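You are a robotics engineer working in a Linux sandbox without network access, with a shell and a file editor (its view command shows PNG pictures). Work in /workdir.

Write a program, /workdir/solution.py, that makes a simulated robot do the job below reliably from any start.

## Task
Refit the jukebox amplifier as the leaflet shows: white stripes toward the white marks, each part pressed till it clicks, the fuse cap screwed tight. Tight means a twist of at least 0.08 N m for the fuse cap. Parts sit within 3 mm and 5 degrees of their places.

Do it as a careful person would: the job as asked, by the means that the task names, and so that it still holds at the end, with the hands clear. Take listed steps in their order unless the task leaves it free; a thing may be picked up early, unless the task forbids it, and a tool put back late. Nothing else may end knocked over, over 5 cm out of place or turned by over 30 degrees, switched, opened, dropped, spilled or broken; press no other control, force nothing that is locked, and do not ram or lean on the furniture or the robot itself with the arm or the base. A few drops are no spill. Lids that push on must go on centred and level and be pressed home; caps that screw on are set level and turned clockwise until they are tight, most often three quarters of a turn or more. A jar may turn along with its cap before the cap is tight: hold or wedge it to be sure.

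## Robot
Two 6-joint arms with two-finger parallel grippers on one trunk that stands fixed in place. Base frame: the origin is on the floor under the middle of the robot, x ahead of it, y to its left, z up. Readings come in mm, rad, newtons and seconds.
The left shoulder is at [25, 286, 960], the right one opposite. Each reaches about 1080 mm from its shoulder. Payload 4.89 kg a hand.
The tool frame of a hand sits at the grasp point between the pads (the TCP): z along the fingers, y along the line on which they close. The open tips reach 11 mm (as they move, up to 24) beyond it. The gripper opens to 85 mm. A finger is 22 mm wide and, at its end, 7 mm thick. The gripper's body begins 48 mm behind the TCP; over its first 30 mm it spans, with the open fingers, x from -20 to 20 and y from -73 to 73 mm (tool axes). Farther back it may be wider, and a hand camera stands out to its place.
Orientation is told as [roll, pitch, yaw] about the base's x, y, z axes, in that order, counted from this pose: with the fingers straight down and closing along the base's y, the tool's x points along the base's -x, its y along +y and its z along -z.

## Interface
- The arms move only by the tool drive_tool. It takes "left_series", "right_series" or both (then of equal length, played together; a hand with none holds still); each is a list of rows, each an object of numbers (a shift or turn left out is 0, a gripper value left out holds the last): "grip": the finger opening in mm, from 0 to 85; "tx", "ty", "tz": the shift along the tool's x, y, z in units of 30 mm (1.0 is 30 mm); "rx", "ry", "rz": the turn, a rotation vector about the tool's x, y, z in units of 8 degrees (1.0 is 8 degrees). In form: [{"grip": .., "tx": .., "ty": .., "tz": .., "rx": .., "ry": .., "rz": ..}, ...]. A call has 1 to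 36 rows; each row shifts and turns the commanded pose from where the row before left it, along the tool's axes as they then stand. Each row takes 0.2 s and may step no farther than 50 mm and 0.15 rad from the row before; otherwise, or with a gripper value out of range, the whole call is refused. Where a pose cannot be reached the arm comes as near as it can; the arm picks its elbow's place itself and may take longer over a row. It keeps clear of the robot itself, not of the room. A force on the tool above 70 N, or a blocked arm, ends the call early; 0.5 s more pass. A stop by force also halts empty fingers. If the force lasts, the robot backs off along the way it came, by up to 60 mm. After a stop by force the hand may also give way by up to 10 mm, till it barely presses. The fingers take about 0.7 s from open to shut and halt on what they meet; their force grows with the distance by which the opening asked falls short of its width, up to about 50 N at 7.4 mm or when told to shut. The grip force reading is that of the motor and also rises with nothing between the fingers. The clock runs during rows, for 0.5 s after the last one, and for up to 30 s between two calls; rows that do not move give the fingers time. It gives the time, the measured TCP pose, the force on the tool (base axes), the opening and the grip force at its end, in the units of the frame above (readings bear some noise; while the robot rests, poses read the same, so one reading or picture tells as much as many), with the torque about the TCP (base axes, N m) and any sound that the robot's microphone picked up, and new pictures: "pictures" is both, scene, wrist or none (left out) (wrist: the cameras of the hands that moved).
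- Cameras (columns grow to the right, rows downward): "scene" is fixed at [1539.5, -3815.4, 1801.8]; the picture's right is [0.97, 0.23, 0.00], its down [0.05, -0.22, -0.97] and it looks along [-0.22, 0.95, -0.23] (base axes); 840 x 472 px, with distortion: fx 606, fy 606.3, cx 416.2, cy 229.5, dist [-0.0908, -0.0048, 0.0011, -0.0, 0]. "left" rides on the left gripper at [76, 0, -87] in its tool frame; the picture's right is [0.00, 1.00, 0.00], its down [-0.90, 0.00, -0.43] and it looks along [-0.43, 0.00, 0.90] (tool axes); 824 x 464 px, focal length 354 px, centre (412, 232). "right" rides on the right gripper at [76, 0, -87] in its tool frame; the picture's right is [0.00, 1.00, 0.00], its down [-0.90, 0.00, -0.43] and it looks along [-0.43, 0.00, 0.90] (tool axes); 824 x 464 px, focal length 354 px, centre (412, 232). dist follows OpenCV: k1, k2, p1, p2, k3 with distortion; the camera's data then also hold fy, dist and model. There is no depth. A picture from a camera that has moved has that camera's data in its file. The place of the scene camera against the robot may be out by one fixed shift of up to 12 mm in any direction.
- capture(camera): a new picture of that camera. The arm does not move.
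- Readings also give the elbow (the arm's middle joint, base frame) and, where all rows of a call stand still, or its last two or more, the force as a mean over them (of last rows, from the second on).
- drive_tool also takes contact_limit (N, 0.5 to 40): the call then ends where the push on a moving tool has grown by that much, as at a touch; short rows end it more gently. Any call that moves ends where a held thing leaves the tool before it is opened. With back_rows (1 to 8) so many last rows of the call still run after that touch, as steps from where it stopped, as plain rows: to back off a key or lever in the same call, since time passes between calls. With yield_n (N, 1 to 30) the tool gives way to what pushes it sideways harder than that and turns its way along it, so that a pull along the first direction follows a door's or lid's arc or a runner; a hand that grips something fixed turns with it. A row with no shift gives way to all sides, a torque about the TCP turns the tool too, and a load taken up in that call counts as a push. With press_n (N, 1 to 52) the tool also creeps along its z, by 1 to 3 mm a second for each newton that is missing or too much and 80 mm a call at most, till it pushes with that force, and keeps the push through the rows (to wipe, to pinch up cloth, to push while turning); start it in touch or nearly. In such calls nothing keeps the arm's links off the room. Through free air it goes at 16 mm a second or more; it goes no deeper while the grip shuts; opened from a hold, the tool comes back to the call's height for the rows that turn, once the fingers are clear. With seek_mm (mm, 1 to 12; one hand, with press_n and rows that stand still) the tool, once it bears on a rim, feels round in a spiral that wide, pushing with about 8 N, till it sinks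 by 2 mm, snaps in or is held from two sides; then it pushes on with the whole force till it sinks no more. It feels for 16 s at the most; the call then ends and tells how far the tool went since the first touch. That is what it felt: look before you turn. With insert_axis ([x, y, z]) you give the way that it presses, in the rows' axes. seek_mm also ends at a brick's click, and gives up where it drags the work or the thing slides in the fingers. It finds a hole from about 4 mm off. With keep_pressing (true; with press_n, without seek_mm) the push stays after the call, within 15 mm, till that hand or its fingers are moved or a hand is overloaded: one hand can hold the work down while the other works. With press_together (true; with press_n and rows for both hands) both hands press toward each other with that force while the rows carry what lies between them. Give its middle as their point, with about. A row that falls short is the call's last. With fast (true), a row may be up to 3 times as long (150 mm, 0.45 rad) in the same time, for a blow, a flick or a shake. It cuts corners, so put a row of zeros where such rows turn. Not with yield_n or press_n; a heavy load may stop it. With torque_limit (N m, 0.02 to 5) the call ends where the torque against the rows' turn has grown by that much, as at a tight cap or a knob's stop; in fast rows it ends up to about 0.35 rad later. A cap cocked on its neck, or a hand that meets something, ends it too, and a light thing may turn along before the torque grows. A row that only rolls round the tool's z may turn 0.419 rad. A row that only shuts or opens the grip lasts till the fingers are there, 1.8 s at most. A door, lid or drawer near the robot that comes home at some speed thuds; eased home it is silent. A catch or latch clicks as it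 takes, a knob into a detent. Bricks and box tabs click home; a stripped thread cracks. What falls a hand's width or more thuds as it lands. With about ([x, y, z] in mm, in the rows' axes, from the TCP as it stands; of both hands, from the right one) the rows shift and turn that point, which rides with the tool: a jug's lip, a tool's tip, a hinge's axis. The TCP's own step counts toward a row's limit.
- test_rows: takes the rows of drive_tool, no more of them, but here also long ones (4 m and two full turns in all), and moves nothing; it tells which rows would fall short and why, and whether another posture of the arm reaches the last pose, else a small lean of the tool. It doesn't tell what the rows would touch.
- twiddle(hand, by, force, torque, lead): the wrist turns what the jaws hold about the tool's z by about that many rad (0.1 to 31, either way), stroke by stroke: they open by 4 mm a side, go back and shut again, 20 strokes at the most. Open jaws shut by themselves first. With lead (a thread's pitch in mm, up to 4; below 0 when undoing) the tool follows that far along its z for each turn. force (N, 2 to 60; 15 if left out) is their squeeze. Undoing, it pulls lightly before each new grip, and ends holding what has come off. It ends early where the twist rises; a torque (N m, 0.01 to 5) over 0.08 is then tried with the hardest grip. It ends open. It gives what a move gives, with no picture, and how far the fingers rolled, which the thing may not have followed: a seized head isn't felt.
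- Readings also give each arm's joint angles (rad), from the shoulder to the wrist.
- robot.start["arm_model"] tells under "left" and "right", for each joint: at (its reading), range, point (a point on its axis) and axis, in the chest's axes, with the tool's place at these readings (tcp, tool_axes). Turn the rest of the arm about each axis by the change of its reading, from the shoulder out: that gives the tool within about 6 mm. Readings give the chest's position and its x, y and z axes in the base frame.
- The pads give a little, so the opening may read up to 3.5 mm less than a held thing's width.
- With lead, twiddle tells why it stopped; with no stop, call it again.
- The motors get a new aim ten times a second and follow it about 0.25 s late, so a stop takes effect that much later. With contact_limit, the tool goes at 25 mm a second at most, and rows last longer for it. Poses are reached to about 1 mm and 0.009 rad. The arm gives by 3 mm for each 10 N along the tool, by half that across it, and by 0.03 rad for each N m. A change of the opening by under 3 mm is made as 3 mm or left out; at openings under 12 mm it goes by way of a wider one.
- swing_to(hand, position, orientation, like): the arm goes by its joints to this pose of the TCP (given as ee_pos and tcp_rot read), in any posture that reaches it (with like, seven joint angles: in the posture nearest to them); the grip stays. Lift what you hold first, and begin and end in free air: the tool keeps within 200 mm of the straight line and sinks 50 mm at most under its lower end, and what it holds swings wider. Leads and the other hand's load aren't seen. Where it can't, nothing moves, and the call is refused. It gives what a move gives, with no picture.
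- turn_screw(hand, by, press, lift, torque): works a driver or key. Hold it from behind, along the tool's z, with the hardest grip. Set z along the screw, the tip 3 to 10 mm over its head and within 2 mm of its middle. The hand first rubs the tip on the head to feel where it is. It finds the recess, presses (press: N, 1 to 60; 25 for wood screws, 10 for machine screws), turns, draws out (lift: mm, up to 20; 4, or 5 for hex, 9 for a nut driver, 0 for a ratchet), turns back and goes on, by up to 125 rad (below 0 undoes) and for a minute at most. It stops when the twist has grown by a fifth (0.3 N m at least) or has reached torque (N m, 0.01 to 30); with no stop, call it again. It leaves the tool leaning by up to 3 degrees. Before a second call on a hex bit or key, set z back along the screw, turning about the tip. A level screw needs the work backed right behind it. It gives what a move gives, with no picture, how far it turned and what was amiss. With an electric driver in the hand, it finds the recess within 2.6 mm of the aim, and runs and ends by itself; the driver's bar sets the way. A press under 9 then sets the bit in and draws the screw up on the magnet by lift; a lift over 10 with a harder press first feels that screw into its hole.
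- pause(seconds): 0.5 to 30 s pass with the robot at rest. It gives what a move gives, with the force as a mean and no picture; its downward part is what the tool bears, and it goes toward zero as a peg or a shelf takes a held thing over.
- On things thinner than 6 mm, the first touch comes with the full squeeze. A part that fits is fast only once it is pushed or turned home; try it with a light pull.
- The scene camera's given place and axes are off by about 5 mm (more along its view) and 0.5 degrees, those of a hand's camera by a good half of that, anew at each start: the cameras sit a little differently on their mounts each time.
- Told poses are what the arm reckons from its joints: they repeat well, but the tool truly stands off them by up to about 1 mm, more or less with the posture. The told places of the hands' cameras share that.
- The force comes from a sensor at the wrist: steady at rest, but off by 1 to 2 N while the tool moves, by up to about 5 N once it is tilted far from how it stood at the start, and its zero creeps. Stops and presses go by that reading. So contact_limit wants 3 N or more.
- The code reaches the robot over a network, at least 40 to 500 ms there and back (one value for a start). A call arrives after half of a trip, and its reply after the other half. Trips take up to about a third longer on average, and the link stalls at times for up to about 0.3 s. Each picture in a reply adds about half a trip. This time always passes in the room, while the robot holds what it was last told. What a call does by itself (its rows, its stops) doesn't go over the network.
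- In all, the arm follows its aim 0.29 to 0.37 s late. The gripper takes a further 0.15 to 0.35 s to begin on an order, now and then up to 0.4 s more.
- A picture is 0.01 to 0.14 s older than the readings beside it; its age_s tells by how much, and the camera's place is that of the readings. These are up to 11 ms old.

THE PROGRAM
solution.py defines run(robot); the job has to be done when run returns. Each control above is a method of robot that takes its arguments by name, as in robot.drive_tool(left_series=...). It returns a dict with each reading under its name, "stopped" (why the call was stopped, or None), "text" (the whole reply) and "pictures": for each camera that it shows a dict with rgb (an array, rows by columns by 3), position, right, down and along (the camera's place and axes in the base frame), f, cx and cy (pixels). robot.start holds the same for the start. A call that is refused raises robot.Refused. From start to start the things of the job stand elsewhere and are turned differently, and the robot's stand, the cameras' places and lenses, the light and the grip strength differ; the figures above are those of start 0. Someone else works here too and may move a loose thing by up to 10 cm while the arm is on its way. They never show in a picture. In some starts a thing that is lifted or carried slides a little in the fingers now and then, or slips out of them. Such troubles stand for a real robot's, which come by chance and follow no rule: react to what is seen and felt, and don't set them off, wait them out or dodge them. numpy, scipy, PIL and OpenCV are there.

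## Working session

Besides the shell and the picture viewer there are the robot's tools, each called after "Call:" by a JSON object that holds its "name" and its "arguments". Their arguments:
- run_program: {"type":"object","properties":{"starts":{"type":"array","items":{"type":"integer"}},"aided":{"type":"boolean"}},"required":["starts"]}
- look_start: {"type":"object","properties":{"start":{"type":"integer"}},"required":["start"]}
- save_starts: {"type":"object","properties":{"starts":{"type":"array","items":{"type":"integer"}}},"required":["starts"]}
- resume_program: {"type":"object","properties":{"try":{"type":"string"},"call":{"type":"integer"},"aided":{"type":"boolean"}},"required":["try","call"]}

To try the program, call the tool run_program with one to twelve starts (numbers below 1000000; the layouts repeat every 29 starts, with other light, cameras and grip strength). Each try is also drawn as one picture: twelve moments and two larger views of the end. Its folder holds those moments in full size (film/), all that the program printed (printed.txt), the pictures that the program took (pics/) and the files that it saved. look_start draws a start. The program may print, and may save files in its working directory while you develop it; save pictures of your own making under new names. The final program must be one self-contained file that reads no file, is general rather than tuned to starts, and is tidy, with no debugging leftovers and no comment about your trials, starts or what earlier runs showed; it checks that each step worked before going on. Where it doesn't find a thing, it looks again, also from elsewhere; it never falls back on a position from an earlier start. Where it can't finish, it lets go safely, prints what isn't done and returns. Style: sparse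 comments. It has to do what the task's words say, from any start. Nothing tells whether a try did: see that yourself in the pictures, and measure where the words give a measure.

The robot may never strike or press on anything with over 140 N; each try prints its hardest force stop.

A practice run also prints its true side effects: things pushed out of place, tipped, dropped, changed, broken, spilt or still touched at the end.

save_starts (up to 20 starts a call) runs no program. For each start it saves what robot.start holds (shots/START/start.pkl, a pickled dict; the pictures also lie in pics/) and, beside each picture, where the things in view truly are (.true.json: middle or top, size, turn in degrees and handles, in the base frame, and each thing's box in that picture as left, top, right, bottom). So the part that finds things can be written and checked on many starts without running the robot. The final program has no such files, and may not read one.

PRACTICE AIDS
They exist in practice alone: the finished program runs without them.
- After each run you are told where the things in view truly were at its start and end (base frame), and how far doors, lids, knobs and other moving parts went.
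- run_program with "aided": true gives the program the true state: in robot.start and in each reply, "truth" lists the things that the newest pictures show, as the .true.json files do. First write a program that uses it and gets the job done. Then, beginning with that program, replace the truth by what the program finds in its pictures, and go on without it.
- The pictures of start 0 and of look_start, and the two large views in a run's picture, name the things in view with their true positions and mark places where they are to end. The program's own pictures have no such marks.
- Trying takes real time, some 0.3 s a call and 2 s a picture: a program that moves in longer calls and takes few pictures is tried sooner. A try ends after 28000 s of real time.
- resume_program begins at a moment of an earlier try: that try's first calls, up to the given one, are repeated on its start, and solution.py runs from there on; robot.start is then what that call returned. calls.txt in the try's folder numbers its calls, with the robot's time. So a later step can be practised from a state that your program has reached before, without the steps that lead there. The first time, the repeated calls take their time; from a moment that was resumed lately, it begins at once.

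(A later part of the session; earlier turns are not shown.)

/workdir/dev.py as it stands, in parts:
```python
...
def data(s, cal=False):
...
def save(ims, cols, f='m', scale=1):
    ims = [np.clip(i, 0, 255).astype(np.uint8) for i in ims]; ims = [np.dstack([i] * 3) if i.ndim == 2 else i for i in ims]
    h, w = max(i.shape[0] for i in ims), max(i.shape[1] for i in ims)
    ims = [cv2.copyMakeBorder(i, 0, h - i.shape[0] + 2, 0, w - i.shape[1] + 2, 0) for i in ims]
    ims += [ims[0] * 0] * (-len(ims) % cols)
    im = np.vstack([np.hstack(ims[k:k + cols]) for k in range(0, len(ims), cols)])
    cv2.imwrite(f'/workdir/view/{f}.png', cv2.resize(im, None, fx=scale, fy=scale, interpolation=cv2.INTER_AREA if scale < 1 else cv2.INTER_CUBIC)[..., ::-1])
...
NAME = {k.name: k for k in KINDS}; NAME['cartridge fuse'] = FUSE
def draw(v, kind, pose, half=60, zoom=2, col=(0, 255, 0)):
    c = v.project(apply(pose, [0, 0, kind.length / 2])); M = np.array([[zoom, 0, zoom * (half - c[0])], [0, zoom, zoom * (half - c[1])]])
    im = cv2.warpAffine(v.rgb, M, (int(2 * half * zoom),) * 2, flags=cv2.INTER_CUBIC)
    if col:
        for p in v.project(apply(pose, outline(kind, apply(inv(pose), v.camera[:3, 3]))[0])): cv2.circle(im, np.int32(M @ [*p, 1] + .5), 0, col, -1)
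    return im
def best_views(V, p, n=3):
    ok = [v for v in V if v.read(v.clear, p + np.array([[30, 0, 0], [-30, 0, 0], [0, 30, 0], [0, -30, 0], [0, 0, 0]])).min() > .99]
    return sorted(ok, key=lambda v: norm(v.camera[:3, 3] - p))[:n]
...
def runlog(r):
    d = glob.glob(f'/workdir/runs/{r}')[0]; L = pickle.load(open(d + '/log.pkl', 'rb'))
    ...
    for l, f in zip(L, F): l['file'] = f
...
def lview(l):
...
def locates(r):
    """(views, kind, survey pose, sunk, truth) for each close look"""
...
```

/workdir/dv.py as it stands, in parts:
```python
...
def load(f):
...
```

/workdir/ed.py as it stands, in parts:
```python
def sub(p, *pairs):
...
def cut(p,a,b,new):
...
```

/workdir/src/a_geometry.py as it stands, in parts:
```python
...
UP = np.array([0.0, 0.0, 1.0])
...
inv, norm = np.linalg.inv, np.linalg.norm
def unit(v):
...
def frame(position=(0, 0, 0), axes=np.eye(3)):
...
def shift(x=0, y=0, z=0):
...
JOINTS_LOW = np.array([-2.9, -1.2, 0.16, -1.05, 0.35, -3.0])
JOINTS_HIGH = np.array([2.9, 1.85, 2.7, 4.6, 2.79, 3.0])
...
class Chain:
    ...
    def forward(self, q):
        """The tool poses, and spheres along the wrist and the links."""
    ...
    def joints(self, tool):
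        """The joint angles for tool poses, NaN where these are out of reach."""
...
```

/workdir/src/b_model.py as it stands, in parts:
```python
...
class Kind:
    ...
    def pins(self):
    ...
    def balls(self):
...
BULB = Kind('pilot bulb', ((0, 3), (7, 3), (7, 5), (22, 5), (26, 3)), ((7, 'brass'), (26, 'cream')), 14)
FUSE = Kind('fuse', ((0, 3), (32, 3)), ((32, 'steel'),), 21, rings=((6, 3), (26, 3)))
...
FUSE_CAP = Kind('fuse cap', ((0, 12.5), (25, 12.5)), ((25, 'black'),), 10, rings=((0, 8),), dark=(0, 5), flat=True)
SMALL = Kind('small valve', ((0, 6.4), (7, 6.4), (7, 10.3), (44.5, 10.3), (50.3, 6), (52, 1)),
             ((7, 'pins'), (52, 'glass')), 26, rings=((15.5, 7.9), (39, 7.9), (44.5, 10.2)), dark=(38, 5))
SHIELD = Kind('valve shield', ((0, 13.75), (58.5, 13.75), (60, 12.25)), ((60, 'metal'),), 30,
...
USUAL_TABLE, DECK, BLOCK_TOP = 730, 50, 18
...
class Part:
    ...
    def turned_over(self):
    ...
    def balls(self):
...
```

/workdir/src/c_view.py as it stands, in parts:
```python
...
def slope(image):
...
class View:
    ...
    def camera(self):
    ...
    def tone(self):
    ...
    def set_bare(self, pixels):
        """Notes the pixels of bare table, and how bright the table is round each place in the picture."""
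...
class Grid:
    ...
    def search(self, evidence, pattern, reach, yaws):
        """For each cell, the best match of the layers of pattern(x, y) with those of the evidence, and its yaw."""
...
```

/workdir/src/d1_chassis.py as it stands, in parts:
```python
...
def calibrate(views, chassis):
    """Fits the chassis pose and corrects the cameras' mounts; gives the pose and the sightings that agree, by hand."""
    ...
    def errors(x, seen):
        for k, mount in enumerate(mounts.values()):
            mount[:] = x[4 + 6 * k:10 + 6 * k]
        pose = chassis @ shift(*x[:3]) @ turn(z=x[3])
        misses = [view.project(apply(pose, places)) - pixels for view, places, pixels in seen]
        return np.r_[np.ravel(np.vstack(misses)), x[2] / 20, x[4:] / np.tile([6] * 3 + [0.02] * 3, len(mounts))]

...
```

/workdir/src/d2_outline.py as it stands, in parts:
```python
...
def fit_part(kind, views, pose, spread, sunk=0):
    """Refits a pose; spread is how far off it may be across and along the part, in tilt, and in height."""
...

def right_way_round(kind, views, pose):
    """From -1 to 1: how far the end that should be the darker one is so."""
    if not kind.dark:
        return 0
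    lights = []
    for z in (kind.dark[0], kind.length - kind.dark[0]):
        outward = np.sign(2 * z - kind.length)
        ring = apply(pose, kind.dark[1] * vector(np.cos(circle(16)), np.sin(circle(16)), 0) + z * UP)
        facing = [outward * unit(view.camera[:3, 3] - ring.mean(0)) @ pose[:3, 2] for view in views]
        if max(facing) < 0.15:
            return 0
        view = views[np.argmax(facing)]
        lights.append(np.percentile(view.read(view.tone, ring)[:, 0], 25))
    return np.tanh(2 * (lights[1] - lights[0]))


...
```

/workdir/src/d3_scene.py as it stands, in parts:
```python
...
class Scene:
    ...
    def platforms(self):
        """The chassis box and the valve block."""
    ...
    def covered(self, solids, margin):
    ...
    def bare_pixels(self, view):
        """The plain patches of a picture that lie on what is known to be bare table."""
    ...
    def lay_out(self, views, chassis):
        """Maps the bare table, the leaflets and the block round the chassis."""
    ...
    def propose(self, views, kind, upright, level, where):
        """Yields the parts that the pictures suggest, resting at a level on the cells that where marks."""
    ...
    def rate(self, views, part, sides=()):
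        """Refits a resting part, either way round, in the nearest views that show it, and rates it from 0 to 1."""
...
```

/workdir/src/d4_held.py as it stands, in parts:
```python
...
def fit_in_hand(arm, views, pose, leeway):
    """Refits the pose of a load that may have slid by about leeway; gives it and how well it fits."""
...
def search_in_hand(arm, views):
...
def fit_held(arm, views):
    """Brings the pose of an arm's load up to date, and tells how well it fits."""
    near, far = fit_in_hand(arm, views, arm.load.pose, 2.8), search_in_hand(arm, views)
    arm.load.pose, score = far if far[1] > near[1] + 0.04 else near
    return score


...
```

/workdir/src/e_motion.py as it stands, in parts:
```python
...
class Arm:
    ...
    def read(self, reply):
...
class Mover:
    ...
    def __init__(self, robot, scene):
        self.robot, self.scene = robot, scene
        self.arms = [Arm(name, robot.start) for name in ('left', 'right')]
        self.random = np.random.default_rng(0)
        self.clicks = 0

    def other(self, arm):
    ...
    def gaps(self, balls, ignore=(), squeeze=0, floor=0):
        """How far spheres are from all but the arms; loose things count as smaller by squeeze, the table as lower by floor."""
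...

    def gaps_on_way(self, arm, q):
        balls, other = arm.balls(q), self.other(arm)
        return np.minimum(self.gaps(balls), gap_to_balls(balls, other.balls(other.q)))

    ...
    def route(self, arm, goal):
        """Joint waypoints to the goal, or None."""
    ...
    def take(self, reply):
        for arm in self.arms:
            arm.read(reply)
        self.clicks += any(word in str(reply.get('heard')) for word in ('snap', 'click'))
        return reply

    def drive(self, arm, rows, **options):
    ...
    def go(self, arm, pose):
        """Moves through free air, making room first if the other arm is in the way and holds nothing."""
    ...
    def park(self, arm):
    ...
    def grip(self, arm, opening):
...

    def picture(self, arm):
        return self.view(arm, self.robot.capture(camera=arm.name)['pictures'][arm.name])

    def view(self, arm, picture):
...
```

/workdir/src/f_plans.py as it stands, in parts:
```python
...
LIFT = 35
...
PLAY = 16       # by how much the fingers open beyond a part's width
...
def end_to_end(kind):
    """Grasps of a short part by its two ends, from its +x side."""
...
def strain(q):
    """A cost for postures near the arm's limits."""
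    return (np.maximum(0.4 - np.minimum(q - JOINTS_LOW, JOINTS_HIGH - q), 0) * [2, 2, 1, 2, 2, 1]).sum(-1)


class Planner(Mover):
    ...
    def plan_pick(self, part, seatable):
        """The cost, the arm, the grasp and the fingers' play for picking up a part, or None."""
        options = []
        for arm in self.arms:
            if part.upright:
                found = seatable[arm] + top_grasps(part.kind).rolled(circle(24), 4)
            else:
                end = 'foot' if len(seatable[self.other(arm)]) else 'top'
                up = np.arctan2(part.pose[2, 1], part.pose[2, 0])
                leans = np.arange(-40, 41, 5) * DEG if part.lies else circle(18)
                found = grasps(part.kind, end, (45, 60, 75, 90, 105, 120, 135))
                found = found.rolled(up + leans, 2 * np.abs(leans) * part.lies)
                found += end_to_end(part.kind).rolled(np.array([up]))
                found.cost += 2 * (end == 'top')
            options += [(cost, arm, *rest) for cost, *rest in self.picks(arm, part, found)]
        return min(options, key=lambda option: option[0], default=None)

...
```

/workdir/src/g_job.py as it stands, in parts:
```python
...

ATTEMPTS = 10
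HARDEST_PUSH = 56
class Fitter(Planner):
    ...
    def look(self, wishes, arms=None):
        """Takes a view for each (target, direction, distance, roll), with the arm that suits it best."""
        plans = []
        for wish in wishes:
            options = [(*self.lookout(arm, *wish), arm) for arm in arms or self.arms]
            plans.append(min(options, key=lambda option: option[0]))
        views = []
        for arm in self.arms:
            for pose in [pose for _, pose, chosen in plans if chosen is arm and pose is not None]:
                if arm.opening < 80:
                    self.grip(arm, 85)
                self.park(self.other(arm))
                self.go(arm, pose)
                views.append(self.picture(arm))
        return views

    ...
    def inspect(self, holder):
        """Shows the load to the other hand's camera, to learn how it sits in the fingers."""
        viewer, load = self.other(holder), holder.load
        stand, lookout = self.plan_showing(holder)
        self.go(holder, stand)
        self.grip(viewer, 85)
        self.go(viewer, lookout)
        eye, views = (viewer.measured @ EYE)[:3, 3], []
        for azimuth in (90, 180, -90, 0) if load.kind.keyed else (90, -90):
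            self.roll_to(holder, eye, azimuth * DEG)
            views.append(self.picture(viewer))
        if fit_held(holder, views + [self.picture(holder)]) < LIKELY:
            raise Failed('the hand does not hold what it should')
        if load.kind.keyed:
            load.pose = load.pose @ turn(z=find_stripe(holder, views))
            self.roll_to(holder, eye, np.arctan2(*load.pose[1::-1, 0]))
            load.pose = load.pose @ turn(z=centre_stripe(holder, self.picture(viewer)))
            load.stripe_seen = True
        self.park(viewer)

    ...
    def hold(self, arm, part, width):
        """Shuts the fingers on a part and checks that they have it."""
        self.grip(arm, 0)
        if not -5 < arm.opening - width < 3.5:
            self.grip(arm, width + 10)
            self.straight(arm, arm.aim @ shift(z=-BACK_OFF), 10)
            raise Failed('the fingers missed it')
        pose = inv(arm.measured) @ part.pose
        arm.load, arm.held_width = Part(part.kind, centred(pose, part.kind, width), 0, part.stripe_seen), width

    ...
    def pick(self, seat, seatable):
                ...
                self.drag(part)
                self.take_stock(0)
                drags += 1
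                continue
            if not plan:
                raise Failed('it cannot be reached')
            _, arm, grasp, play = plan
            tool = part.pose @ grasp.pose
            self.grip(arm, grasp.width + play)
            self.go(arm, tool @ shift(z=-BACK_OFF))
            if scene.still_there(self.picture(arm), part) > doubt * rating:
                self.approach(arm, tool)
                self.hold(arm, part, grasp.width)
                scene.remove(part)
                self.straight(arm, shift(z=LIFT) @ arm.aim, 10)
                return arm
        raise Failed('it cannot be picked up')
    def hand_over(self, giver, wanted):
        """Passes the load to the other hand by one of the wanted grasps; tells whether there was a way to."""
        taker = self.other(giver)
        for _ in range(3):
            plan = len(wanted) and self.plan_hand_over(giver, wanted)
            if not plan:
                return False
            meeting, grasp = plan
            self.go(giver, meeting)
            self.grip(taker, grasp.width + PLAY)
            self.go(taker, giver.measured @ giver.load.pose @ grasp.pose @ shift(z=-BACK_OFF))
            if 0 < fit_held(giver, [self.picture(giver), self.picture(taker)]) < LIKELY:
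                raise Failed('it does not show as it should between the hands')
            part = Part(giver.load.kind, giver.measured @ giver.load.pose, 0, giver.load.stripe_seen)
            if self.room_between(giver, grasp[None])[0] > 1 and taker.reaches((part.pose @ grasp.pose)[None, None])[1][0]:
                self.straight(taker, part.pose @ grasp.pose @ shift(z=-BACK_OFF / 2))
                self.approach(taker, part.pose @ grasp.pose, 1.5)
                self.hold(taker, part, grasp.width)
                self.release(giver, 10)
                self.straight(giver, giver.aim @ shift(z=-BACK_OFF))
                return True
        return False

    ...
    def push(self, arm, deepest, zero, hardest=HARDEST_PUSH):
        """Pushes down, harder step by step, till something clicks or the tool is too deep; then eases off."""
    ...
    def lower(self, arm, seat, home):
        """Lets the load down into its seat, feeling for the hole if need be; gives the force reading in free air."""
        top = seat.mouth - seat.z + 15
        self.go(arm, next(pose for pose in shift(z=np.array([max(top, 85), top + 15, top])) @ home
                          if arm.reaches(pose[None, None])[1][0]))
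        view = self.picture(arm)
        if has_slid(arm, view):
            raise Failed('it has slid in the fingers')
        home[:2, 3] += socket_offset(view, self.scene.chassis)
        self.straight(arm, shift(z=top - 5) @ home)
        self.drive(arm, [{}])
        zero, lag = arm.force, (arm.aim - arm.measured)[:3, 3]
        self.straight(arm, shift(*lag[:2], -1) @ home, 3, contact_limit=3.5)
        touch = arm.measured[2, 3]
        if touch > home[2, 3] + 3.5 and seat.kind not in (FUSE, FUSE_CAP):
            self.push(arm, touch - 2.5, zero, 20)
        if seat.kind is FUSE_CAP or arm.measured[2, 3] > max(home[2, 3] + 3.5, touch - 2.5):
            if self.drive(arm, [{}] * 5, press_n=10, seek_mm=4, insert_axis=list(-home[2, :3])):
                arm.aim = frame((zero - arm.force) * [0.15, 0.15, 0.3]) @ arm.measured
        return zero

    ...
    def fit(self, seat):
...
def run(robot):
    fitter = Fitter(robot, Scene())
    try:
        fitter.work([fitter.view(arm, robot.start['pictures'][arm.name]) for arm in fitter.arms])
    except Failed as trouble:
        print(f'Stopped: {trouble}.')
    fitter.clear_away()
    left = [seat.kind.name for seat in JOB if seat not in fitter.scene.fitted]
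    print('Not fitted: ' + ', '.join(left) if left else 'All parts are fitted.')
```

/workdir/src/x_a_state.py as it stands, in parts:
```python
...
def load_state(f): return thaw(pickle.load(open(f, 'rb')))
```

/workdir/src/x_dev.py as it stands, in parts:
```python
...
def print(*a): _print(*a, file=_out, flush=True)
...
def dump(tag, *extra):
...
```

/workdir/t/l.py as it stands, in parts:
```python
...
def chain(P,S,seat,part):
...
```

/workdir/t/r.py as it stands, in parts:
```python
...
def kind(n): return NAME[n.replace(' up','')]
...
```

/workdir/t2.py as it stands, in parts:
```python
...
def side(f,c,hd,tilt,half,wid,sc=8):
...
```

```bash
cd /workdir && ls runs/033*/state*go.pkl; cat > t/n.py <<'EOF'
from dev import *
for f in sys.argv[1:]:
    F,name,pose=load_state(f); a=[x for x in F.arms if x.name==name][0]; o=F.other(a); g=a.chain.joints(pose)
    print(f[5:],name,'q',a.q,'goal',g,'other',o.q,'loads',bool(a.load),bool(o.load))
    for tag,q in (('now',a.q),('goal',g)):
        b=a.balls(q); ob=o.balls(o.q); d=norm(b[:,None,:3]-ob[None,:,:3],axis=-1)-b[:,None,3]-ob[None,:,3]; i,j=np.unravel_index(d.argmin(),d.shape)
        print('   ',tag,'scene %.1f'%F.gaps(b),'arms %.1f'%d.min(),'balls',i-len(b),j-len(ob),'tool',a.chain.forward(q)[0][:3,3],'z',a.chain.forward(q)[0][:3,2])
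    print('    other tool',o.measured[:3,3],o.measured[:3,2]); t=time.time(); print('    routes',[bool(F.route(a,g)) for _ in range(3)],'%.1f s'%(time.time()-t))
EOF
./py t/n.py runs/033*/state*go.pkl; sed -n 1,30p runs/033_start8/trace.txt | cut -c1-190; sed -n 88,97p runs/033_start1/trace.txt | cut -c1-190
```

```text
runs/033_start1/state_0300_go.pkl
runs/033_start15/state_0066_go.pkl
runs/033_start15/state_0072_go.pkl
runs/033_start15/state_0076_go.pkl
runs/033_start15/state_0131_go.pkl
runs/033_start6/state_0668_go.pkl
runs/033_start6/state_0670_go.pkl
runs/033_start6/state_0672_go.pkl
033_start1/state_0300_go.pkl left q [ 0.77  0.73  1.64  1.4   2.15 -0.42] goal [ 0.9   0.68  1.58  1.83  2.35 -0.31] other [ 0.54  0.86  1.21  1.5   1.39 -0.37] loads False True
    now scene 35.2 arms -4.9 balls -15 -12 tool [379.71 107.13 798.59] z [-0.11  0.87 -0.48]
    goal scene 35.2 arms 21.6 balls -94 -41 tool [455.05 -18.53 840.54] z [ 0.36  0.67 -0.65]
    other tool [502.4  51.1 792.3] [-0.55 -0.12 -0.83]
    routes [False, False, False] 2.7 s
033_start15/state_0066_go.pkl right q [-0.76 -0.36  1.95  1.59  1.57 -0.76] goal [ 1.07  1.06  0.85  1.27  2.41 -0.68] other [ 0.45  0.79  1.24  1.11  1.79 -1.89] loads False True
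    now scene 10.4 arms 290.1 balls -4 -3 tool [ 400.34 -559.15 1109.56] z [ 0. -0. -1.]
    goal scene 27.8 arms 24.7 balls -12 -5 tool [444.83 194.82 849.27] z [ 0.46 -0.7  -0.54]
    other tool [498.3 116.3 863.2] [-0.6   0.53 -0.59]
    routes [False, False, False] 19.3 s
033_start15/state_0072_go.pkl right q [ 0.85  0.7   1.71  2.19  2.67 -2.68] goal [ 0.88  0.77  1.6   2.32  2.7  -2.62] other [ 0.63  0.9   0.95  1.36  2.08 -1.89] loads False True
    now scene 34.0 arms 37.5 balls -119 -30 tool [521.53 -15.26 865.79] z [ 0.61 -0.66 -0.44]
    goal scene 32.0 arms 27.0 balls -119 -64 tool [546.98  35.85 872.21] z [ 0.68 -0.6  -0.43]
    other tool [614.9  -2.3 882. ] [-0.05  0.64 -0.77]
    routes [True, True, True] 0.0 s
033_start15/state_0076_go.pkl right q [-0.77 -0.36  1.95  1.59  1.57 -0.77] goal [ 0.98  0.82  1.45  1.95  2.65 -0.63] other [ 0.72  0.97  0.91  1.01  2.17 -1.89] loads False True
    now scene 9.8 arms 211.0 balls -4 -3 tool [ 399.81 -560.34 1110.24] z [ 0. -0. -1.]
    goal scene 31.8 arms 23.8 balls -16 -18 tool [501.62  92.09 858.87] z [ 0.65 -0.61 -0.45]
    other tool [540.4   5.7 872.9] [-0.11  0.84 -0.53]
    routes [False, False, False] 15.6 s
033_start15/state_0131_go.pkl left q [-0.76 -0.36  1.95  1.58  1.57 -0.76] goal [ 0.93  1.27  0.61  0.5   2.32 -0.55] other [0.45 0.92 1.1  1.11 1.2  2.02] loads False True
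    now scene 10.2 arms 297.2 balls -4 -3 tool [ 399.74  559.52 1110.04] z [ 0. -0. -1.]
    goal scene 34.0 arms 39.3 balls -16 -17 tool [457.15 -62.22 832.69] z [ 0.12  0.98 -0.14]
    other tool [484.6  29.6 831.3] [-0.82  0.01 -0.58]
    routes [False, False, False] 19.8 s
033_start6/state_0668_go.pkl right q [-0.77 -0.36  1.94  1.58  1.57 -0.77] goal [1.12 1.27 0.4  1.07 2.37 0.08] other [ 0.44  0.8   1.33  1.04  1.94 -1.6 ] loads False True
    now scene 10.0 arms 295.0 balls -4 -3 tool [ 399.54 -560.36 1110.68] z [-0.  0. -1.]
    goal scene 33.9 arms 31.3 balls -16 -19 tool [436.74 269.7  853.62] z [ 0.48 -0.66 -0.58]
    other tool [476.6 173.8 853.6] [-0.6   0.68 -0.43]
    routes [False, False, False] 14.3 s
033_start6/state_0670_go.pkl right q [-0.77 -0.36  1.94  1.58  1.57 -0.77] goal [ 0.89  0.85  1.6   2.74  2.59 -2.75] other [ 0.66  0.99  0.95  1.21  2.38 -1.6 ] loads False True
    now scene 9.8 arms 227.8 balls -5 -3 tool [ 399.26 -561.04 1110.68] z [-0.  0. -1.]
    goal scene 33.9 arms 21.4 balls -119 -78 tool [559.59  77.01 848.32] z [ 0.76 -0.42 -0.5 ]
    other tool [626.   31.7 859.2] [ 0.08  0.85 -0.52]
    routes [False, False, False] 28.5 s
033_start6/state_0672_go.pkl right q [-0.77 -0.36  1.94  1.58  1.57 -0.77] goal [ 0.9   0.76  1.34  1.77  2.52 -2.67] other [ 0.54  0.89  0.88  1.17  1.91 -1.61] loads False True
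    now scene 10.0 arms 263.5 balls -4 -3 tool [ 399.54 -560.36 1110.68] z [-0.  0. -1.]
    goal scene 33.9 arms 18.6 balls -12 -4 tool [532.96  72.13 905.35] z [ 0.52 -0.65 -0.55]
    other tool [604.6  27.7 906. ] [-0.28  0.56 -0.78]
    routes [False, False, False] 12.8 s
find_chassis #1-42 29s table 730.5, 15 parts []
 locate #43-46 0s 0.73 err [-0.5  0.7  0.4] tilt 90/90 yaw -102/-54.0
 plan_pick #47-46 0s c 1.9 right p90 s2 w10 play 16
    still 0.66 err [-0.5  0.7  0.4] tilt 90/90 yaw -102/-54.0
 hold #51-51 0s right w 10.5 foot [ 1.9  0.  19.8] axis [-57.3  -0.    0.1]
    fit_held 0.38 moved [-3.6  0.   3.9] err [-3.   4.8 -0.9] tilt 62/59 yaw 108/-71.0
pilot bulb: the fingers missed it
    fit_held 0.18 moved [ 1.7 -0.1  1.7] err [-1.2  5.2 -1.2] tilt 34/34 yaw 108/-74.0
pilot bulb: it does not show as it should between the hands
    fit_held 0.56 moved [-2.4 -0.   2.8] err [-5.7  6.1 -4. ] tilt 58/57 yaw 144/-39.0
pilot bulb: the fingers missed it
 put_down #81-84 0s 
pilot bulb: it is not where it was seen
 take_stock #94-109 25s table 730.5, 14 parts []
pilot bulb: none is in sight
 take_stock #111-125 20s table 730.5, 15 parts [('valve shield', 5)]
 locate #126-129 0s 0.73 err [0.1 0.7 0.4] tilt 90/90 yaw -130/135.0
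 plan_pick #130-129 0s c 1.9 right p90 s2 w10 play 16
    still 0.68 err [0.1 0.7 0.4] tilt 90/90 yaw -130/135.0
 hold #134-134 0s right w 10.5 foot [ 3.3 -0.  21. ] axis [-57.3   0.    0.3]
    fit_held 0.00 moved [0. 0. 0.] err [0.1 0.3 0.7] tilt 46/46 yaw 142/-156.0
  hold #143-143 0s left w 10.5 foot [ 0.   0.  42.4] axis [  0.   -0.  -57.3]
 hand_over #136-145 1s 
    fit_held 0.65 moved [ 0.4  0.  -0.7] err [-0.5  0.9  0.2] tilt 68/67 yaw -152/-111.0
 inspect #146-155 1s left w 10.5 foot [ 0.9  0.1 41.7] axis [ -2.3  -0.1 -57.2]
    sockets [-0.2 -0.2] err [ 0.3 -0.2  1.3] tilt 0/2 yaw -159/-95.0
   #160 l {'contact_limit': 3.5} z 830.3 F [0.0, 0.6, 0.9] w 10.5   stopped in row 8 (left hand): the force on the tool changed by as much as was asked; the commanded pose now lies on the ro
 lower #156-160 0s z 2.1 F [0.  0.6 0.9]
   #164 l {} z 827.4 F [-5.8, 7.6, 33.1] w 10.5 snap  None
 push #161-167 0s z -0.9 F [3.3 0.4 6.5]
 locate #284-288 1s 0.51 err [-0.8 -1.5 -1.7] tilt 88/90 yaw 149/-31.0
 plan_pick #289-288 0s c 2.2 right p75 s14 w21 play 16
    still 0.60 err [-0.8 -1.5 -1.7] tilt 88/90 yaw 149/-31.0
 hold #293-293 0s right w 20.3 foot [-13.7  -0.   24. ] axis [ 55.3   0.  -14.9]
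   #300 ASTRAY left [-75.1 125.3 -42.1] 0.663 q [0.77, 0.73, 1.64, 1.4, 2.15, -0.42] [0.54, 0.86, 1.21, 1.5, 1.39, -0.37]
   #300 GO FAILED left ['fit', 'fit', 'fetch', 'hand_over']  held up
small valve: the left arm was held up
    fit_held 0.57 moved [-1.5 -0.3  2.1] err [-1.  -2.2 -2.7] tilt 62/64 yaw 162/-11.0
  hold #308-308 0s left w 20.3 foot [ 0.8 -0.  59.7] axis [ -0.2   0.  -57.3]
 hand_over #301-310 1s 
```

```bash
cd /workdir && cat > /tmp/v.py <<'EOF'
from dev import *
ims=[]
for V,k,p,sunk,t,b in locates('033_start11'):
    if k is SMALL and 350<b['n']<380:
        ims+=[draw(v,k,p,70,2.2,None) for v in V]; print(b['n'],t['centre'],Part(k,p).centre)
        for pose in (p,Part(k,p).turned_over()):
            q,e=fit_part(k,V,pose,(3,.1,1.5)); print('   %.2f %.2f'%(e,right_way_round(k,V,q)),q[:3,2],Part(k,q).centre)
d,L=runlog('033_start11')
for l in L:
    if 385<l['n']<415:
        for h,(kk,p,w) in l['loads'].items(): ims.append(draw(lview(l),NAME[kk],l['view']['tools'][h]@p,70,2.2,None))
save(ims,6)
EOF
./py /tmp/v.py; head -3 runs/033_start11/trace.txt; grep -h "^find_chassis" runs/0[23]*/trace.txt | cut -c1-50
```

```text
358 [395.0, -580.0, 740.0] [ 422.47 -631.99  739.67]
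   0.01 -0.89 [-0.01 -1.    0.03] [ 422.34 -632.49  739.53]
   0.01 0.89 [-0.    1.   -0.02] [ 422.54 -632.97  739.61]
378 [395.0, -580.0, 740.0] [ 394.88 -581.87  738.38]
   0.53 -0.57 [ 0.04 -1.    0.03] [ 394.75 -581.6   739.41]
   0.50 0.34 [-0.04  1.    0.08] [ 394.77 -582.16  738.82]
find_chassis #1-41 29s table 728.2, 15 parts [('capacitor', 6), ('valve shield', 5)]
 locate #42-45 0s 0.63 err [ 0.  -0.6 -0. ] tilt 88/90 yaw 113/-67.0
 plan_pick #46-45 0s c 3.6 right p75 s26 w10 play 16
find_chassis #1-42 69s table 730.3, 15 parts [('va
find_chassis #1-42 67s table 730.1, 15 parts [('va
find_chassis #1-42 29s table 730.2, 15 parts []
find_chassis #1-42 30s table 728.6, 15 parts [('va
find_chassis #1-47 29s table 728.2, 14 parts [('va
find_chassis #1-42 29s table 730.0, 15 parts [('va
find_chassis #1-42 29s table 728.1, 15 parts [('ta
find_chassis #1-42 28s table 730.1, 15 parts [('va
find_chassis #1-41 29s table 730.7, 15 parts [('va
find_chassis #1-42 29s table 730.1, 15 parts []
find_chassis #1-42 29s table 728.9, 15 parts [('va
find_chassis #1-41 29s table 728.2, 15 parts [('ca
find_chassis #1-41 29s table 730.0, 15 parts [('va
find_chassis #1-42 29s table 730.5, 15 parts [('va
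find_chassis #1-42 29s table 730.1, 15 parts []
find_chassis #1-41 30s table 730.1, 15 parts [('va
find_chassis #1-42 27s table 730.3, 15 parts []
find_chassis #1-42 29s table 730.5, 15 parts []
```

View /workdir/view/m.png

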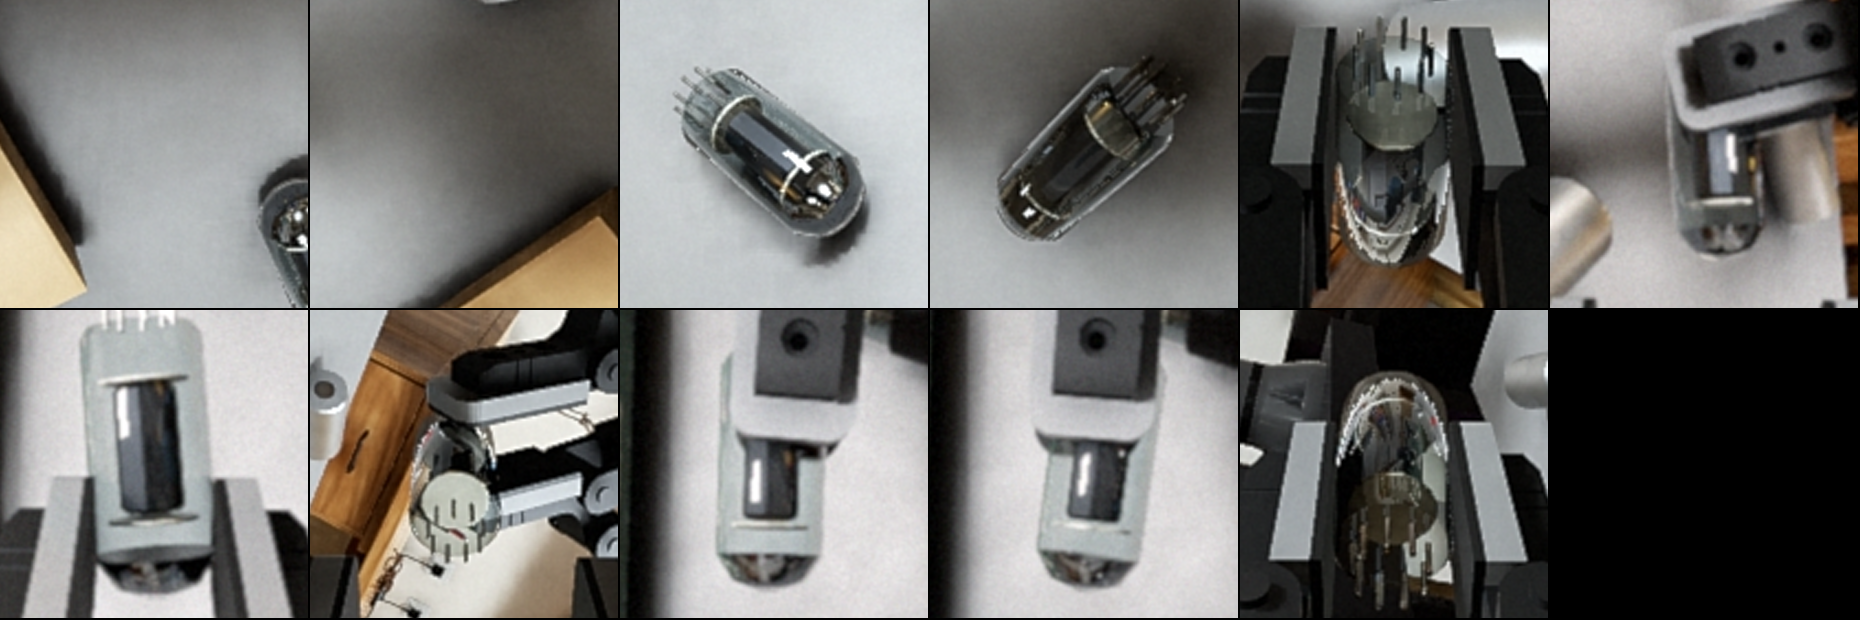

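```bash
cd /workdir && cat > t/o.py <<'EOF'
import re,glob,sys
for f in sorted(sum([glob.glob('/workdir/runs/%s*/trace.txt'%r) for r in sys.argv[1:]],[])):
    T=open(f).read().split('\n'); tb=re.search(r'table ([\d.]+)',T[0]); out=[]; last=None; ez=[]
    for l in T:
        m=re.match(r' (push|lower) #\S+ \S+ z (\S+)',l)
        if m: last=float(m[2])
        m=re.match(r'    sockets .* err \[(.*?)\]',l)
        if m: ez.append(float(m[1].split()[2]))
        if '=====' in l: out.append(last)
    print(f[14:-10],tb and tb[1],' '.join('%4.1f'%x for x in out if x is not None),'| held z err %.1f'%(sum(ez)/max(len(ez),1)))
EOF
python t/o.py 024 033
```

```text
024_start0 730.2 -1.0  0.1 -1.1 -1.2  5.1  0.8  1.7 -0.5 -1.5 -2.2 -0.9  0.8 -0.6 -0.7 -0.3 | held z err 0.2
024_start1 728.6  1.2  0.6 -0.3 -0.3 | held z err -0.6
024_start11 None  1.2  2.0  0.2  0.4  6.7  2.6 -0.0  1.4  0.5  0.6 -5.7 -1.1  1.9 | held z err -0.2
024_start19 730.0  0.7  0.4  0.2 -0.7  3.8  0.3  1.0  0.3  0.5 -1.0  1.0  0.4 | held z err 0.5
024_start2 728.1  0.5 -0.2  1.2  0.9  4.5 -0.3  1.1  1.1  1.2 -6.3  1.0  0.2  1.2  0.6  1.7 | held z err -0.9
024_start23 730.1 -0.0 -0.7 -4.9 -1.0  3.5  0.1  1.3 -0.2 -0.1  0.1 -0.6  0.5 -0.4 -0.2  0.2 | held z err 0.3
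024_start4 730.7  0.2 -0.9 -1.9 -1.4  5.8  0.6  0.7  0.1 -1.3 -1.0  0.0 -0.2 -0.8 -0.7  0.4 | held z err 0.6
024_start6 730.1  0.9 -0.2 -3.7 -1.3  3.9 -0.1 | held z err -0.1
033_start1 728.9  0.2  0.1 -0.5  0.3  5.0  1.4  0.4  0.3  0.8 -8.1 -4.7  1.1  0.1 -0.8 -0.9 | held z err -0.6
033_start11 728.2  1.8  1.7  1.3  0.4  5.5  0.9  0.4 | held z err -0.6
033_start15 730.0  | held z err 1.1
033_start19 730.5  0.3  0.2 -1.2 -0.5  4.1 -0.6  0.6  1.5  0.3 -8.7 -6.0 -1.1 -0.4  0.1 -0.1 | held z err 0.6
033_start25 730.1  0.5 -0.1 -1.5 -0.3  4.1  0.3 -0.2 -0.4 -6.9  0.4  0.6  0.2 -0.2 -0.1 -0.3 | held z err 0.3
033_start5 730.1  0.5 -0.4 -1.6  0.0 -0.1 -0.7 -0.4 -1.3 -0.3 -8.9 -0.7 -0.9 -0.6 -0.1 -0.1 | held z err -0.6
033_start6 730.3  0.8 -0.1 -1.5 -3.4  0.9 -0.3  0.5  1.0 -7.2  0.4 -5.7 -1.2 -0.3  0.4 -0.4 | held z err 0.3
033_start8 730.5 -0.9 -0.5 -1.2 -1.9  4.2  0.8  0.0  3.0 -0.5 -7.7  0.1 -1.0 -0.1 -0.4  0.1 | held z err 0.8
```

```bash
cd /workdir && cat > t/p.py <<'EOF'
from dev import *
D=[]
for d in sorted(glob.glob('runs/024*')+glob.glob('runs/033*')+glob.glob('runs/022*')):
    r=os.path.basename(d); _,L=runlog(r)
    for V,k,p,sunk,t,b in locates(r):
        if k is not SMALL or t is None or norm(Part(k,p).centre-t['centre'])>8: continue
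        nxt=L[[i for i,l in enumerate(L) if l is b][0]+1]
        c=[q for kk,q,_ in nxt['parts'] if kk==k.name and norm(Part(k,q).centre-t['centre'])<5]
        if not c: continue
        q=c[0]
        if r=='033_start11' and b['n']==378: q=Part(k,q).turned_over()
        for v in V: v.__dict__.pop('tone',0); v.__dict__.pop('plain',0); v.__dict__.pop('clear',0)
        D.append((r,b['n'],[v.__dict__ for v in V],q,p))
pickle.dump(D,open('data/small.pkl','wb')); print(len(D))
ims=[]
for r,n,V,q,p in D:
    row=[]
    for v in map(mkview,V):
        up=unit(np.cross(q[:3,2],v.camera[:3,3]-q[:3,3])); z,y=np.meshgrid(np.arange(-8,60,.4),np.arange(-14,14,.4))
        row.append(v.read(v.rgb,q[:3,3]+z[...,None]*q[:3,2]+y[...,None]*up))
    ims.append(np.vstack(row))
save(ims,9)
EOF
./py t/p.py
```

```text
Traceback (most recent call last):
  File "/workdir/t/p.py", line 7, in <module>
    nxt=L[[i for i,l in enumerate(L) if l is b][0]+1]
          ~~~~~~~~~~~~~~~~~~~~~~~~~~~~~~~~~~~~~^^^
IndexError: list index out of range
```

View /workdir/view/m.png

```text
The path /workdir/view/m.png does not exist. Please provide a valid path.
```

```bash
cd /workdir && grep -h -B9 "===== valve shield" runs/033_start19/trace.txt runs/033_start5/trace.txt | grep -v "^ *\(hold\|hand_over\|fit_held\|still\)" | cut -c1-170; sed -i 's/for i,l in enumerate(L) if l is b/for i,l in enumerate(L) if l["n"]==b["n"]/' t/p.py; ./py t/p.py
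```

```text
 inspect #453-461 1s right w 27.6 foot [ 0.2 -0.1 56.8] axis [  0.3   0.2 -57.3]
    sockets [0.5 0.3] err [0.4 0.5 1.5] tilt 0/1 yaw 67/157.0
   #466 r {'contact_limit': 3.5} z 844.6 F [-1.0, 0.8, 1.4] w 27.6    the force on the tool changed by as much as 
 lower #462-466 0s z 2.3 F [-1.   0.8  1.4]
   #469 r {} z 842.6 F [-5.9, -2.4, 26.4] w 27.3 snap  None
 push #467-472 0s z 0.3 F [1.  1.4 6. ]
fit #429-474 6s ===== valve shield
--
   #513 r {'contact_limit': 3.5} z 843.7 F [0.1, 1.0, 0.9] w 28.5    the force on the tool changed by as much as 
 lower #509-513 0s z 2.2 F [0.1 1.  0.9]
 push #514-519 0s z -8.7 F [0.  1.  8.6]
  height_in #522-526 1s 1.4
   #527 r {} z 861.3 F [-0.8, 2.5, 5.2] w 0.0 pop, pop  None
   #534 r {'contact_limit': 4} z 870.7 F [-0.4, 1.1, 1.0] w 0.0    the force on the tool changed by as much as 
   #538 r {} z 869.0 F [-6.9, -5.0, 36.7] w 0.0 snap  None
  push #535-541 0s z 5.8 F [0.2 0.9 8.3]
 press_on_top #522-542 1s 
fit #475-542 8s ===== valve shield
--
    sockets [-0.6  0.1] err [-0.6 -0.5  0.7] tilt 0/2 yaw -178/-88.0
   #579 l {'contact_limit': 3.5} z 843.7 F [-0.2, -0.3, 2.1] w 28.5    the force on the tool changed by as much as 
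 lower #575-579 0s z 1.3 F [-0.2 -0.3  2.1]
 push #580-586 0s z -6.0 F [-0.7  0.3  7.6]
  height_in #589-593 1s 1.7
   #600 l {'contact_limit': 4} z 870.1 F [-0.4, 0.6, 1.8] w 0.0    the force on the tool changed by as much as 
   #604 l {} z 868.2 F [-7.6, 5.4, 34.6] w 0.0 snap  None
  push #601-607 0s z 5.0 F [-1.5  0.9  8.7]
 press_on_top #589-608 1s 
fit #543-608 10s ===== valve shield
--
 inspect #430-442 1s left w 26.9 foot [-9.7  0.1 57.2] axis [ 15.7  -0.  -55.1]
    sockets [-0.   0.2] err [ 0.8  0.4 -0.3] tilt 0/1 yaw 45/135.0
   #447 l {'contact_limit': 3.5} z 847.6 F [-0.8, -0.1, 0.6] w 26.9    the force on the tool changed by as much as 
  push #448-448 0s z -5.3 F [-2.5  0.   2.6]
 lower #443-448 0s z 1.0 F [-2.5  0.   2.6]
   #451 l {} z 842.6 F [-8.5, 1.7, 23.2] w 26.9 snap  None
 push #449-454 0s z -0.3 F [-0.8 -1.8  8.7]
fit #409-456 5s ===== valve shield
--
 inspect #481-489 1s right w 28.3 foot [10.   0.  57.4] axis [-15.9  -0.1 -55. ]
    sockets [-0.4 -0.3] err [-0.2 -0.5  0. ] tilt 0/1 yaw -70/20.0
   #494 r {'contact_limit': 3.5} z 849.0 F [-1.5, 2.2, 0.3] w 28.3    the force on the tool changed by as much as 
  push #495-495 0s z -5.8 F [-1.1  1.6  0.9]
 lower #490-495 0s z 1.6 F [-1.1  1.6  0.9]
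   #500 r {} z 834.1 F [-0.9, 0.2, 21.9] w 28.1 snap  None
 push #496-503 0s z -8.9 F [1.  3.2 8.5]
fit #457-505 5s ===== valve shield
--
 inspect #533-544 1s right w 28.3 foot [-9.1  0.  58.4] axis [ 15.1   0.  -55.3]
    sockets 0 err [-0.1  0.7 -0.8] tilt 0/0 yaw 130/40.0
   #550 r {'contact_limit': 3.5} z 844.5 F [-1.6, 1.9, 1.2] w 28.3    the force on the tool changed by as much as 
 lower #545-550 1s z 0.7 F [-1.6  1.9  1.2]
   #553 r {} z 843.0 F [-7.8, -1.7, 22.6] w 28.3 snap  None
 push #551-556 0s z -0.7 F [1.3 2.8 7.3]
fit #506-558 6s ===== valve shield
42
```

View /workdir/view/m.png

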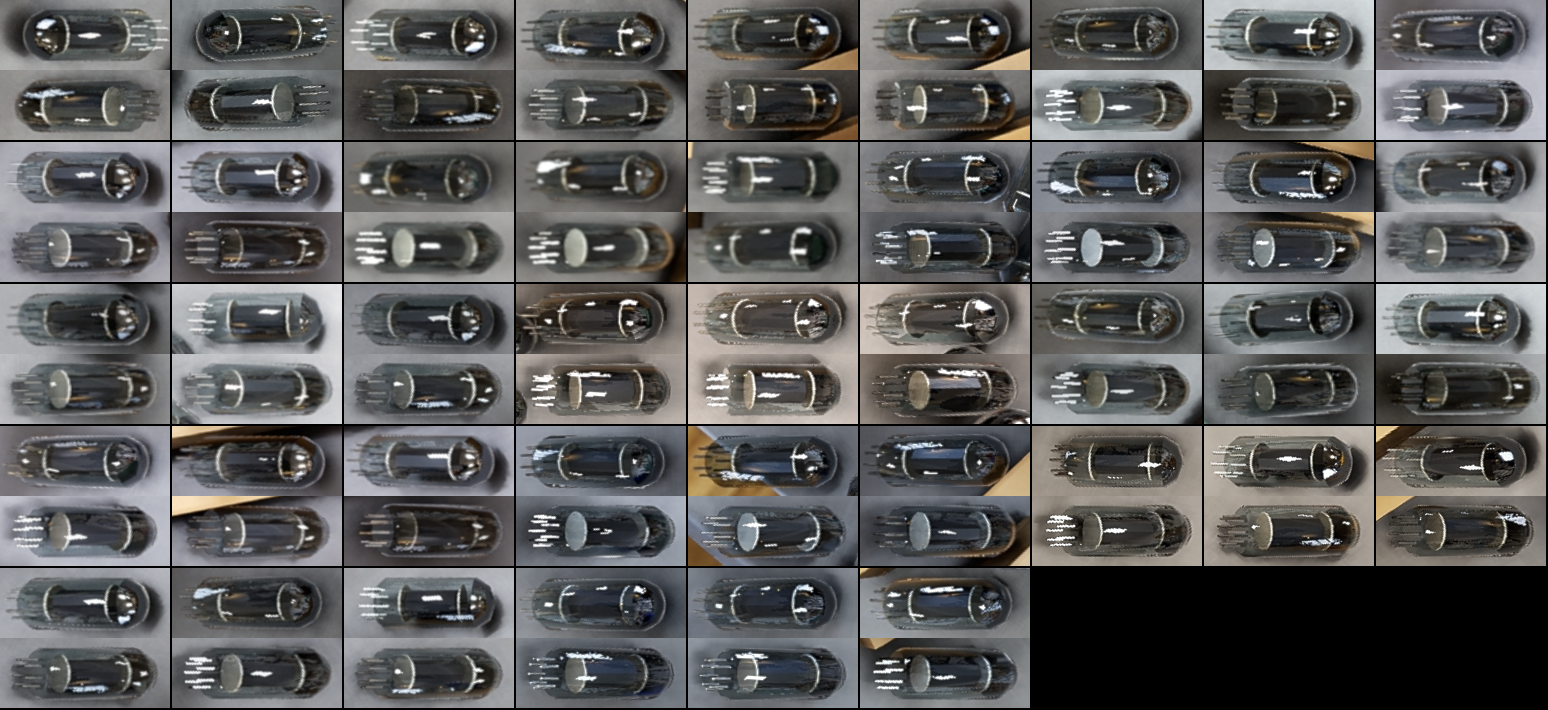

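```bash
cd /workdir && grep -H "^   #" runs/0[23]*/trace.txt | grep -E "w [-0-9.]+ [a-z]" | grep -v "w [-0-9.]* snap  None" | cut -c6-190 | head -30; sed -n '/#527/,+1p' runs/033_start19/calls.txt | head; grep -n "^ *52[5-8]" runs/033_start19/calls.txt | cut -c1-200
```

```text
033_start19/trace.txt:   #527 r {} z 861.3 F [-0.8, 2.5, 5.2] w 0.0 pop, pop  None
525:525 1196.0 s drive_tool
526:526 1196.0 s capture
527:527 1198.2 s drive_tool
528:528 1199.4 s drive_tool
```

```bash
cd /workdir && cat > t/q.py <<'EOF'
from dev import *
D=pickle.load(open('data/small.pkl','rb'))
def streaks(view,pose):
    across=unit(np.cross(pose[:3,2],view.camera[:3,3]-pose[:3,3]))
    z,y=np.meshgrid(np.arange(-1,9,.5),np.arange(-7,7,.5))
    gz,gy=slope(view.read(view.tone[...,0].copy(),pose[:3,3]+z[...,None]*pose[:3,2]+y[...,None]*across))
    return np.mean((gy*gy-gz*gz)/(gy*gy+gz*gz+.02**2))
R=[]
for i,(r,n,V,q,p) in enumerate(D):
    V=list(map(mkview,V))
    if i<2: q=Part(SMALL,q).turned_over()
    a,ea=fit_part(SMALL,V,q,(3,.1,1.5)); b,eb=fit_part(SMALL,V,Part(SMALL,q).turned_over(),(3,.1,1.5))
    f=lambda P: np.mean([streaks(v,P)-streaks(v,Part(SMALL,P).turned_over()) for v in V])
    R.append((ea-eb,right_way_round(SMALL,V,a)-right_way_round(SMALL,V,b),f(a),f(b)))
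R=np.array(R); print(np.sort(R,0)[[0,1,2,3,5,10,20,-3,-2,-1]].T)
EOF
./py t/q.py
```

```text
[[-0.01 -0.    0.    0.    0.01  0.03  0.06  0.12  0.13  0.13]
 [-1.19 -0.33 -0.17  0.    0.17  1.2   1.7   1.97  1.97  1.97]
 [ 0.26  0.29  0.29  0.29  0.34  0.36  0.43  0.58  0.6   0.62]
 [-0.61 -0.57 -0.57 -0.56 -0.53 -0.49 -0.41 -0.31 -0.28 -0.26]]
```

```bash
cd /workdir && cat > /tmp/e3.py <<'EOF'
from ed import *
sub('b_model.py', (", (44.5, 10.2)), dark=(38, 5))", ", (44.5, 10.2)))"))
cut('d2_outline.py', "def right_way_round(", "    lights = []", '''def streaks(view, pose):
    """From -1 to 1: how far the picture is streaked lengthwise at a part's foot, as by pins."""
    across = unit(np.cross(pose[:3, 2], view.camera[:3, 3] - pose[:3, 3]))
    points = pose[:3, 3] + np.arange(-1, 9, 0.5)[:, None] * pose[:3, 2] + np.arange(-7, 7, 0.5)[:, None, None] * across
    along, aside = np.square(slope(view.read(view.tone, points)[..., 0]))
    return np.mean((aside - along) / (aside + along + 0.02 ** 2))


def right_way_round(kind, views, pose):
    """Above 0 if the pins, or the opening, show at the end where they should."""
    if kind is SMALL:
        return 4 * np.mean([streaks(view, pose) - streaks(view, Part(kind, pose).turned_over()) for view in views])
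    if not kind.dark:
        return 0
''')
sub('d4_held.py', ('''    """Brings the pose of an arm's load up to date, and tells how well it fits."""
    near, far = fit_in_hand(arm, views, arm.load.pose, 2.8), search_in_hand(arm, views)
''', '''    """Brings the pose of an arm's load up to date, and tells how well it fits; 0 if it is hidden."""
    near = fit_in_hand(arm, views, arm.load.pose, 2.8)
    if not near[1]:
        return 0
    far = search_in_hand(arm, views)
'''))
sub('f_plans.py',
('''    """A cost for postures near the arm's limits."""
    return (np.maximum(0.4 - np.minimum(q - JOINTS_LOW, JOINTS_HIGH - q), 0) * [2, 2, 1, 2, 2, 1]).sum(-1)
''', '''    """A cost for postures near the arm's limits, and for those that reach round to the other arm's side."""
    limits = (np.maximum(0.4 - np.minimum(q - JOINTS_LOW, JOINTS_HIGH - q), 0) * [2, 2, 1, 2, 2, 1]).sum(-1)
    return limits + 8 * np.maximum(q[..., 0] - 0.3, 0) * np.maximum(q[..., 4] - 1.6, 0)
'''),
("""                found += end_to_end(part.kind)""", """                found.cost += 0.4 * ((found.pose[:, 2, 0] > 0) == (end == 'top'))
                found += end_to_end(part.kind)"""))
sub('e_motion.py',
("""    def picture(self""", """    def ready(self, arm, opening):
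        \"\"\"Sets the opening of an empty hand, parking it first if its fingers would touch anything.\"\"\"
        if abs(min(opening, 85) - arm.opening) > 1.5:
            if min(self.gaps_on_way(arm, arm.q, width) for width in np.linspace(arm.opening, opening, 6)) < 3:
                self.go(arm, arm.chain.forward(arm.rest)[0])
            self.grip(arm, opening)

    def picture(self"""),
("""    def gaps_on_way(self, arm, q):
        balls, other = arm.balls(q), self.other(arm)""", """    def gaps_on_way(self, arm, q, opening=None):
        balls, other = arm.balls(q, opening), self.other(arm)"""),
("        self.clicks = 0\n", "        self.clicks = self.pops = 0\n"),
("""for word in ('snap', 'click'))
""", """for word in ('snap', 'click'))
        self.pops += 'pop' in str(reply.get('heard'))
"""))
sub('g_job.py',
("""                if arm.opening < 80:
                    self.grip(arm, 85)
                self.park(self.other(arm))
""", """                self.park(self.other(arm))
                self.ready(arm, 85)
"""),
("self.grip(viewer, 85)", "self.ready(viewer, 85)"),
("""        self.grip(arm, 0)
        self.go(arm, shift(z=LIFT) @ pose)""", """        self.ready(arm, 0)
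        self.go(arm, shift(z=LIFT) @ pose)"""),
("self.grip(arm, grasp.width + play)", "self.ready(arm, grasp.width + play)"),
("self.grip(taker, grasp.width + PLAY)", "self.ready(taker, grasp.width + PLAY)"),
("""        self.grip(arm, 0)
        self.go(arm, shift(z=18) @ pose)""", """        self.ready(arm, 0)
        self.go(arm, shift(z=18) @ pose)"""),
("seat.kind not in (FUSE, FUSE_CAP):\n            self.push(arm, touch", "seat.kind not in (BULB, FUSE, FUSE_CAP):\n            self.push(arm, touch"),
("ATTEMPTS = 10", "ATTEMPTS = 12"),
("""    print('Not fitted: '""", """    if fitter.pops:
        print('A pop was heard: a fitted part may have come loose.')
    print('Not fitted: '"""))
EOF
./py /tmp/e3.py; cat > /tmp/c.py <<'EOF'
from dev import *
import dev
src=open('src/d1_chassis.py').read()
for pr in ('x[2] / 20','(pose[2, 3] - 730) / 1','(pose[2, 3] - 730) / .4'):
    exec(src.replace('x[2] / 20',pr),globals()); out=[]
    for s in (1,2,4,5,11,14,20,24,27):
        V,T,C=data(s,True); V=[v for t,v in V]; c,n=calibrate(V,C); out.append('%.1f(%d)'%(c[2,3]-730,sum(n.values())))
    print(pr,*out)
EOF
timeout 550 ./py /tmp/c.py
```

```text
x[2] / 20 -1.0(69) -1.8(63) 0.4(83) -0.2(78) -1.6(72) 0.5(68) 1.1(95) -0.0(72) 0.9(107)
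(pose[2, 3] - 730) / 1 -0.9(70) -1.6(63) 0.3(83) -0.2(78) -1.5(72) 0.3(68) 1.0(95) -0.0(72) 0.8(106)
(pose[2, 3] - 730) / .4 -0.7(71) -1.2(63) 0.2(83) -0.1(77) -1.4(71) 0.1(68) 0.9(96) -0.0(72) 0.6(104)
```

```bash
cd /workdir && cat > /tmp/v.py <<'EOF'
from dev import *
d,L=runlog('033_start11'); F=load_state(sorted(glob.glob(d+'/state*fit.pkl'))[-1])[0]; S=F.scene
for a,b in ((444,461),(463,476)):
    V=[lview(l) for l in L if a<=l['n']<=b]; c=np.array([605,-390,794.]); S.lay_out(V,S.chassis)
    for v in V: v.set_bare(S.bare_pixels(v))
    for p in S.propose(V,SMALL,False,DECK,S.covered(S.platforms()[:1],0)):
        e=norm(p.centre-c); r=S.rate(V,p); print(a,'%.0f -> %.0f'%(e,norm(p.centre-c)),'%.2f'%r)
    if a==444: save([draw(v,SMALL,frame(c-26*UP),60,2.5,None) for v in best_views(V,c,4)],4)
EOF
./py /tmp/v.py
```

```text
(no output)
```

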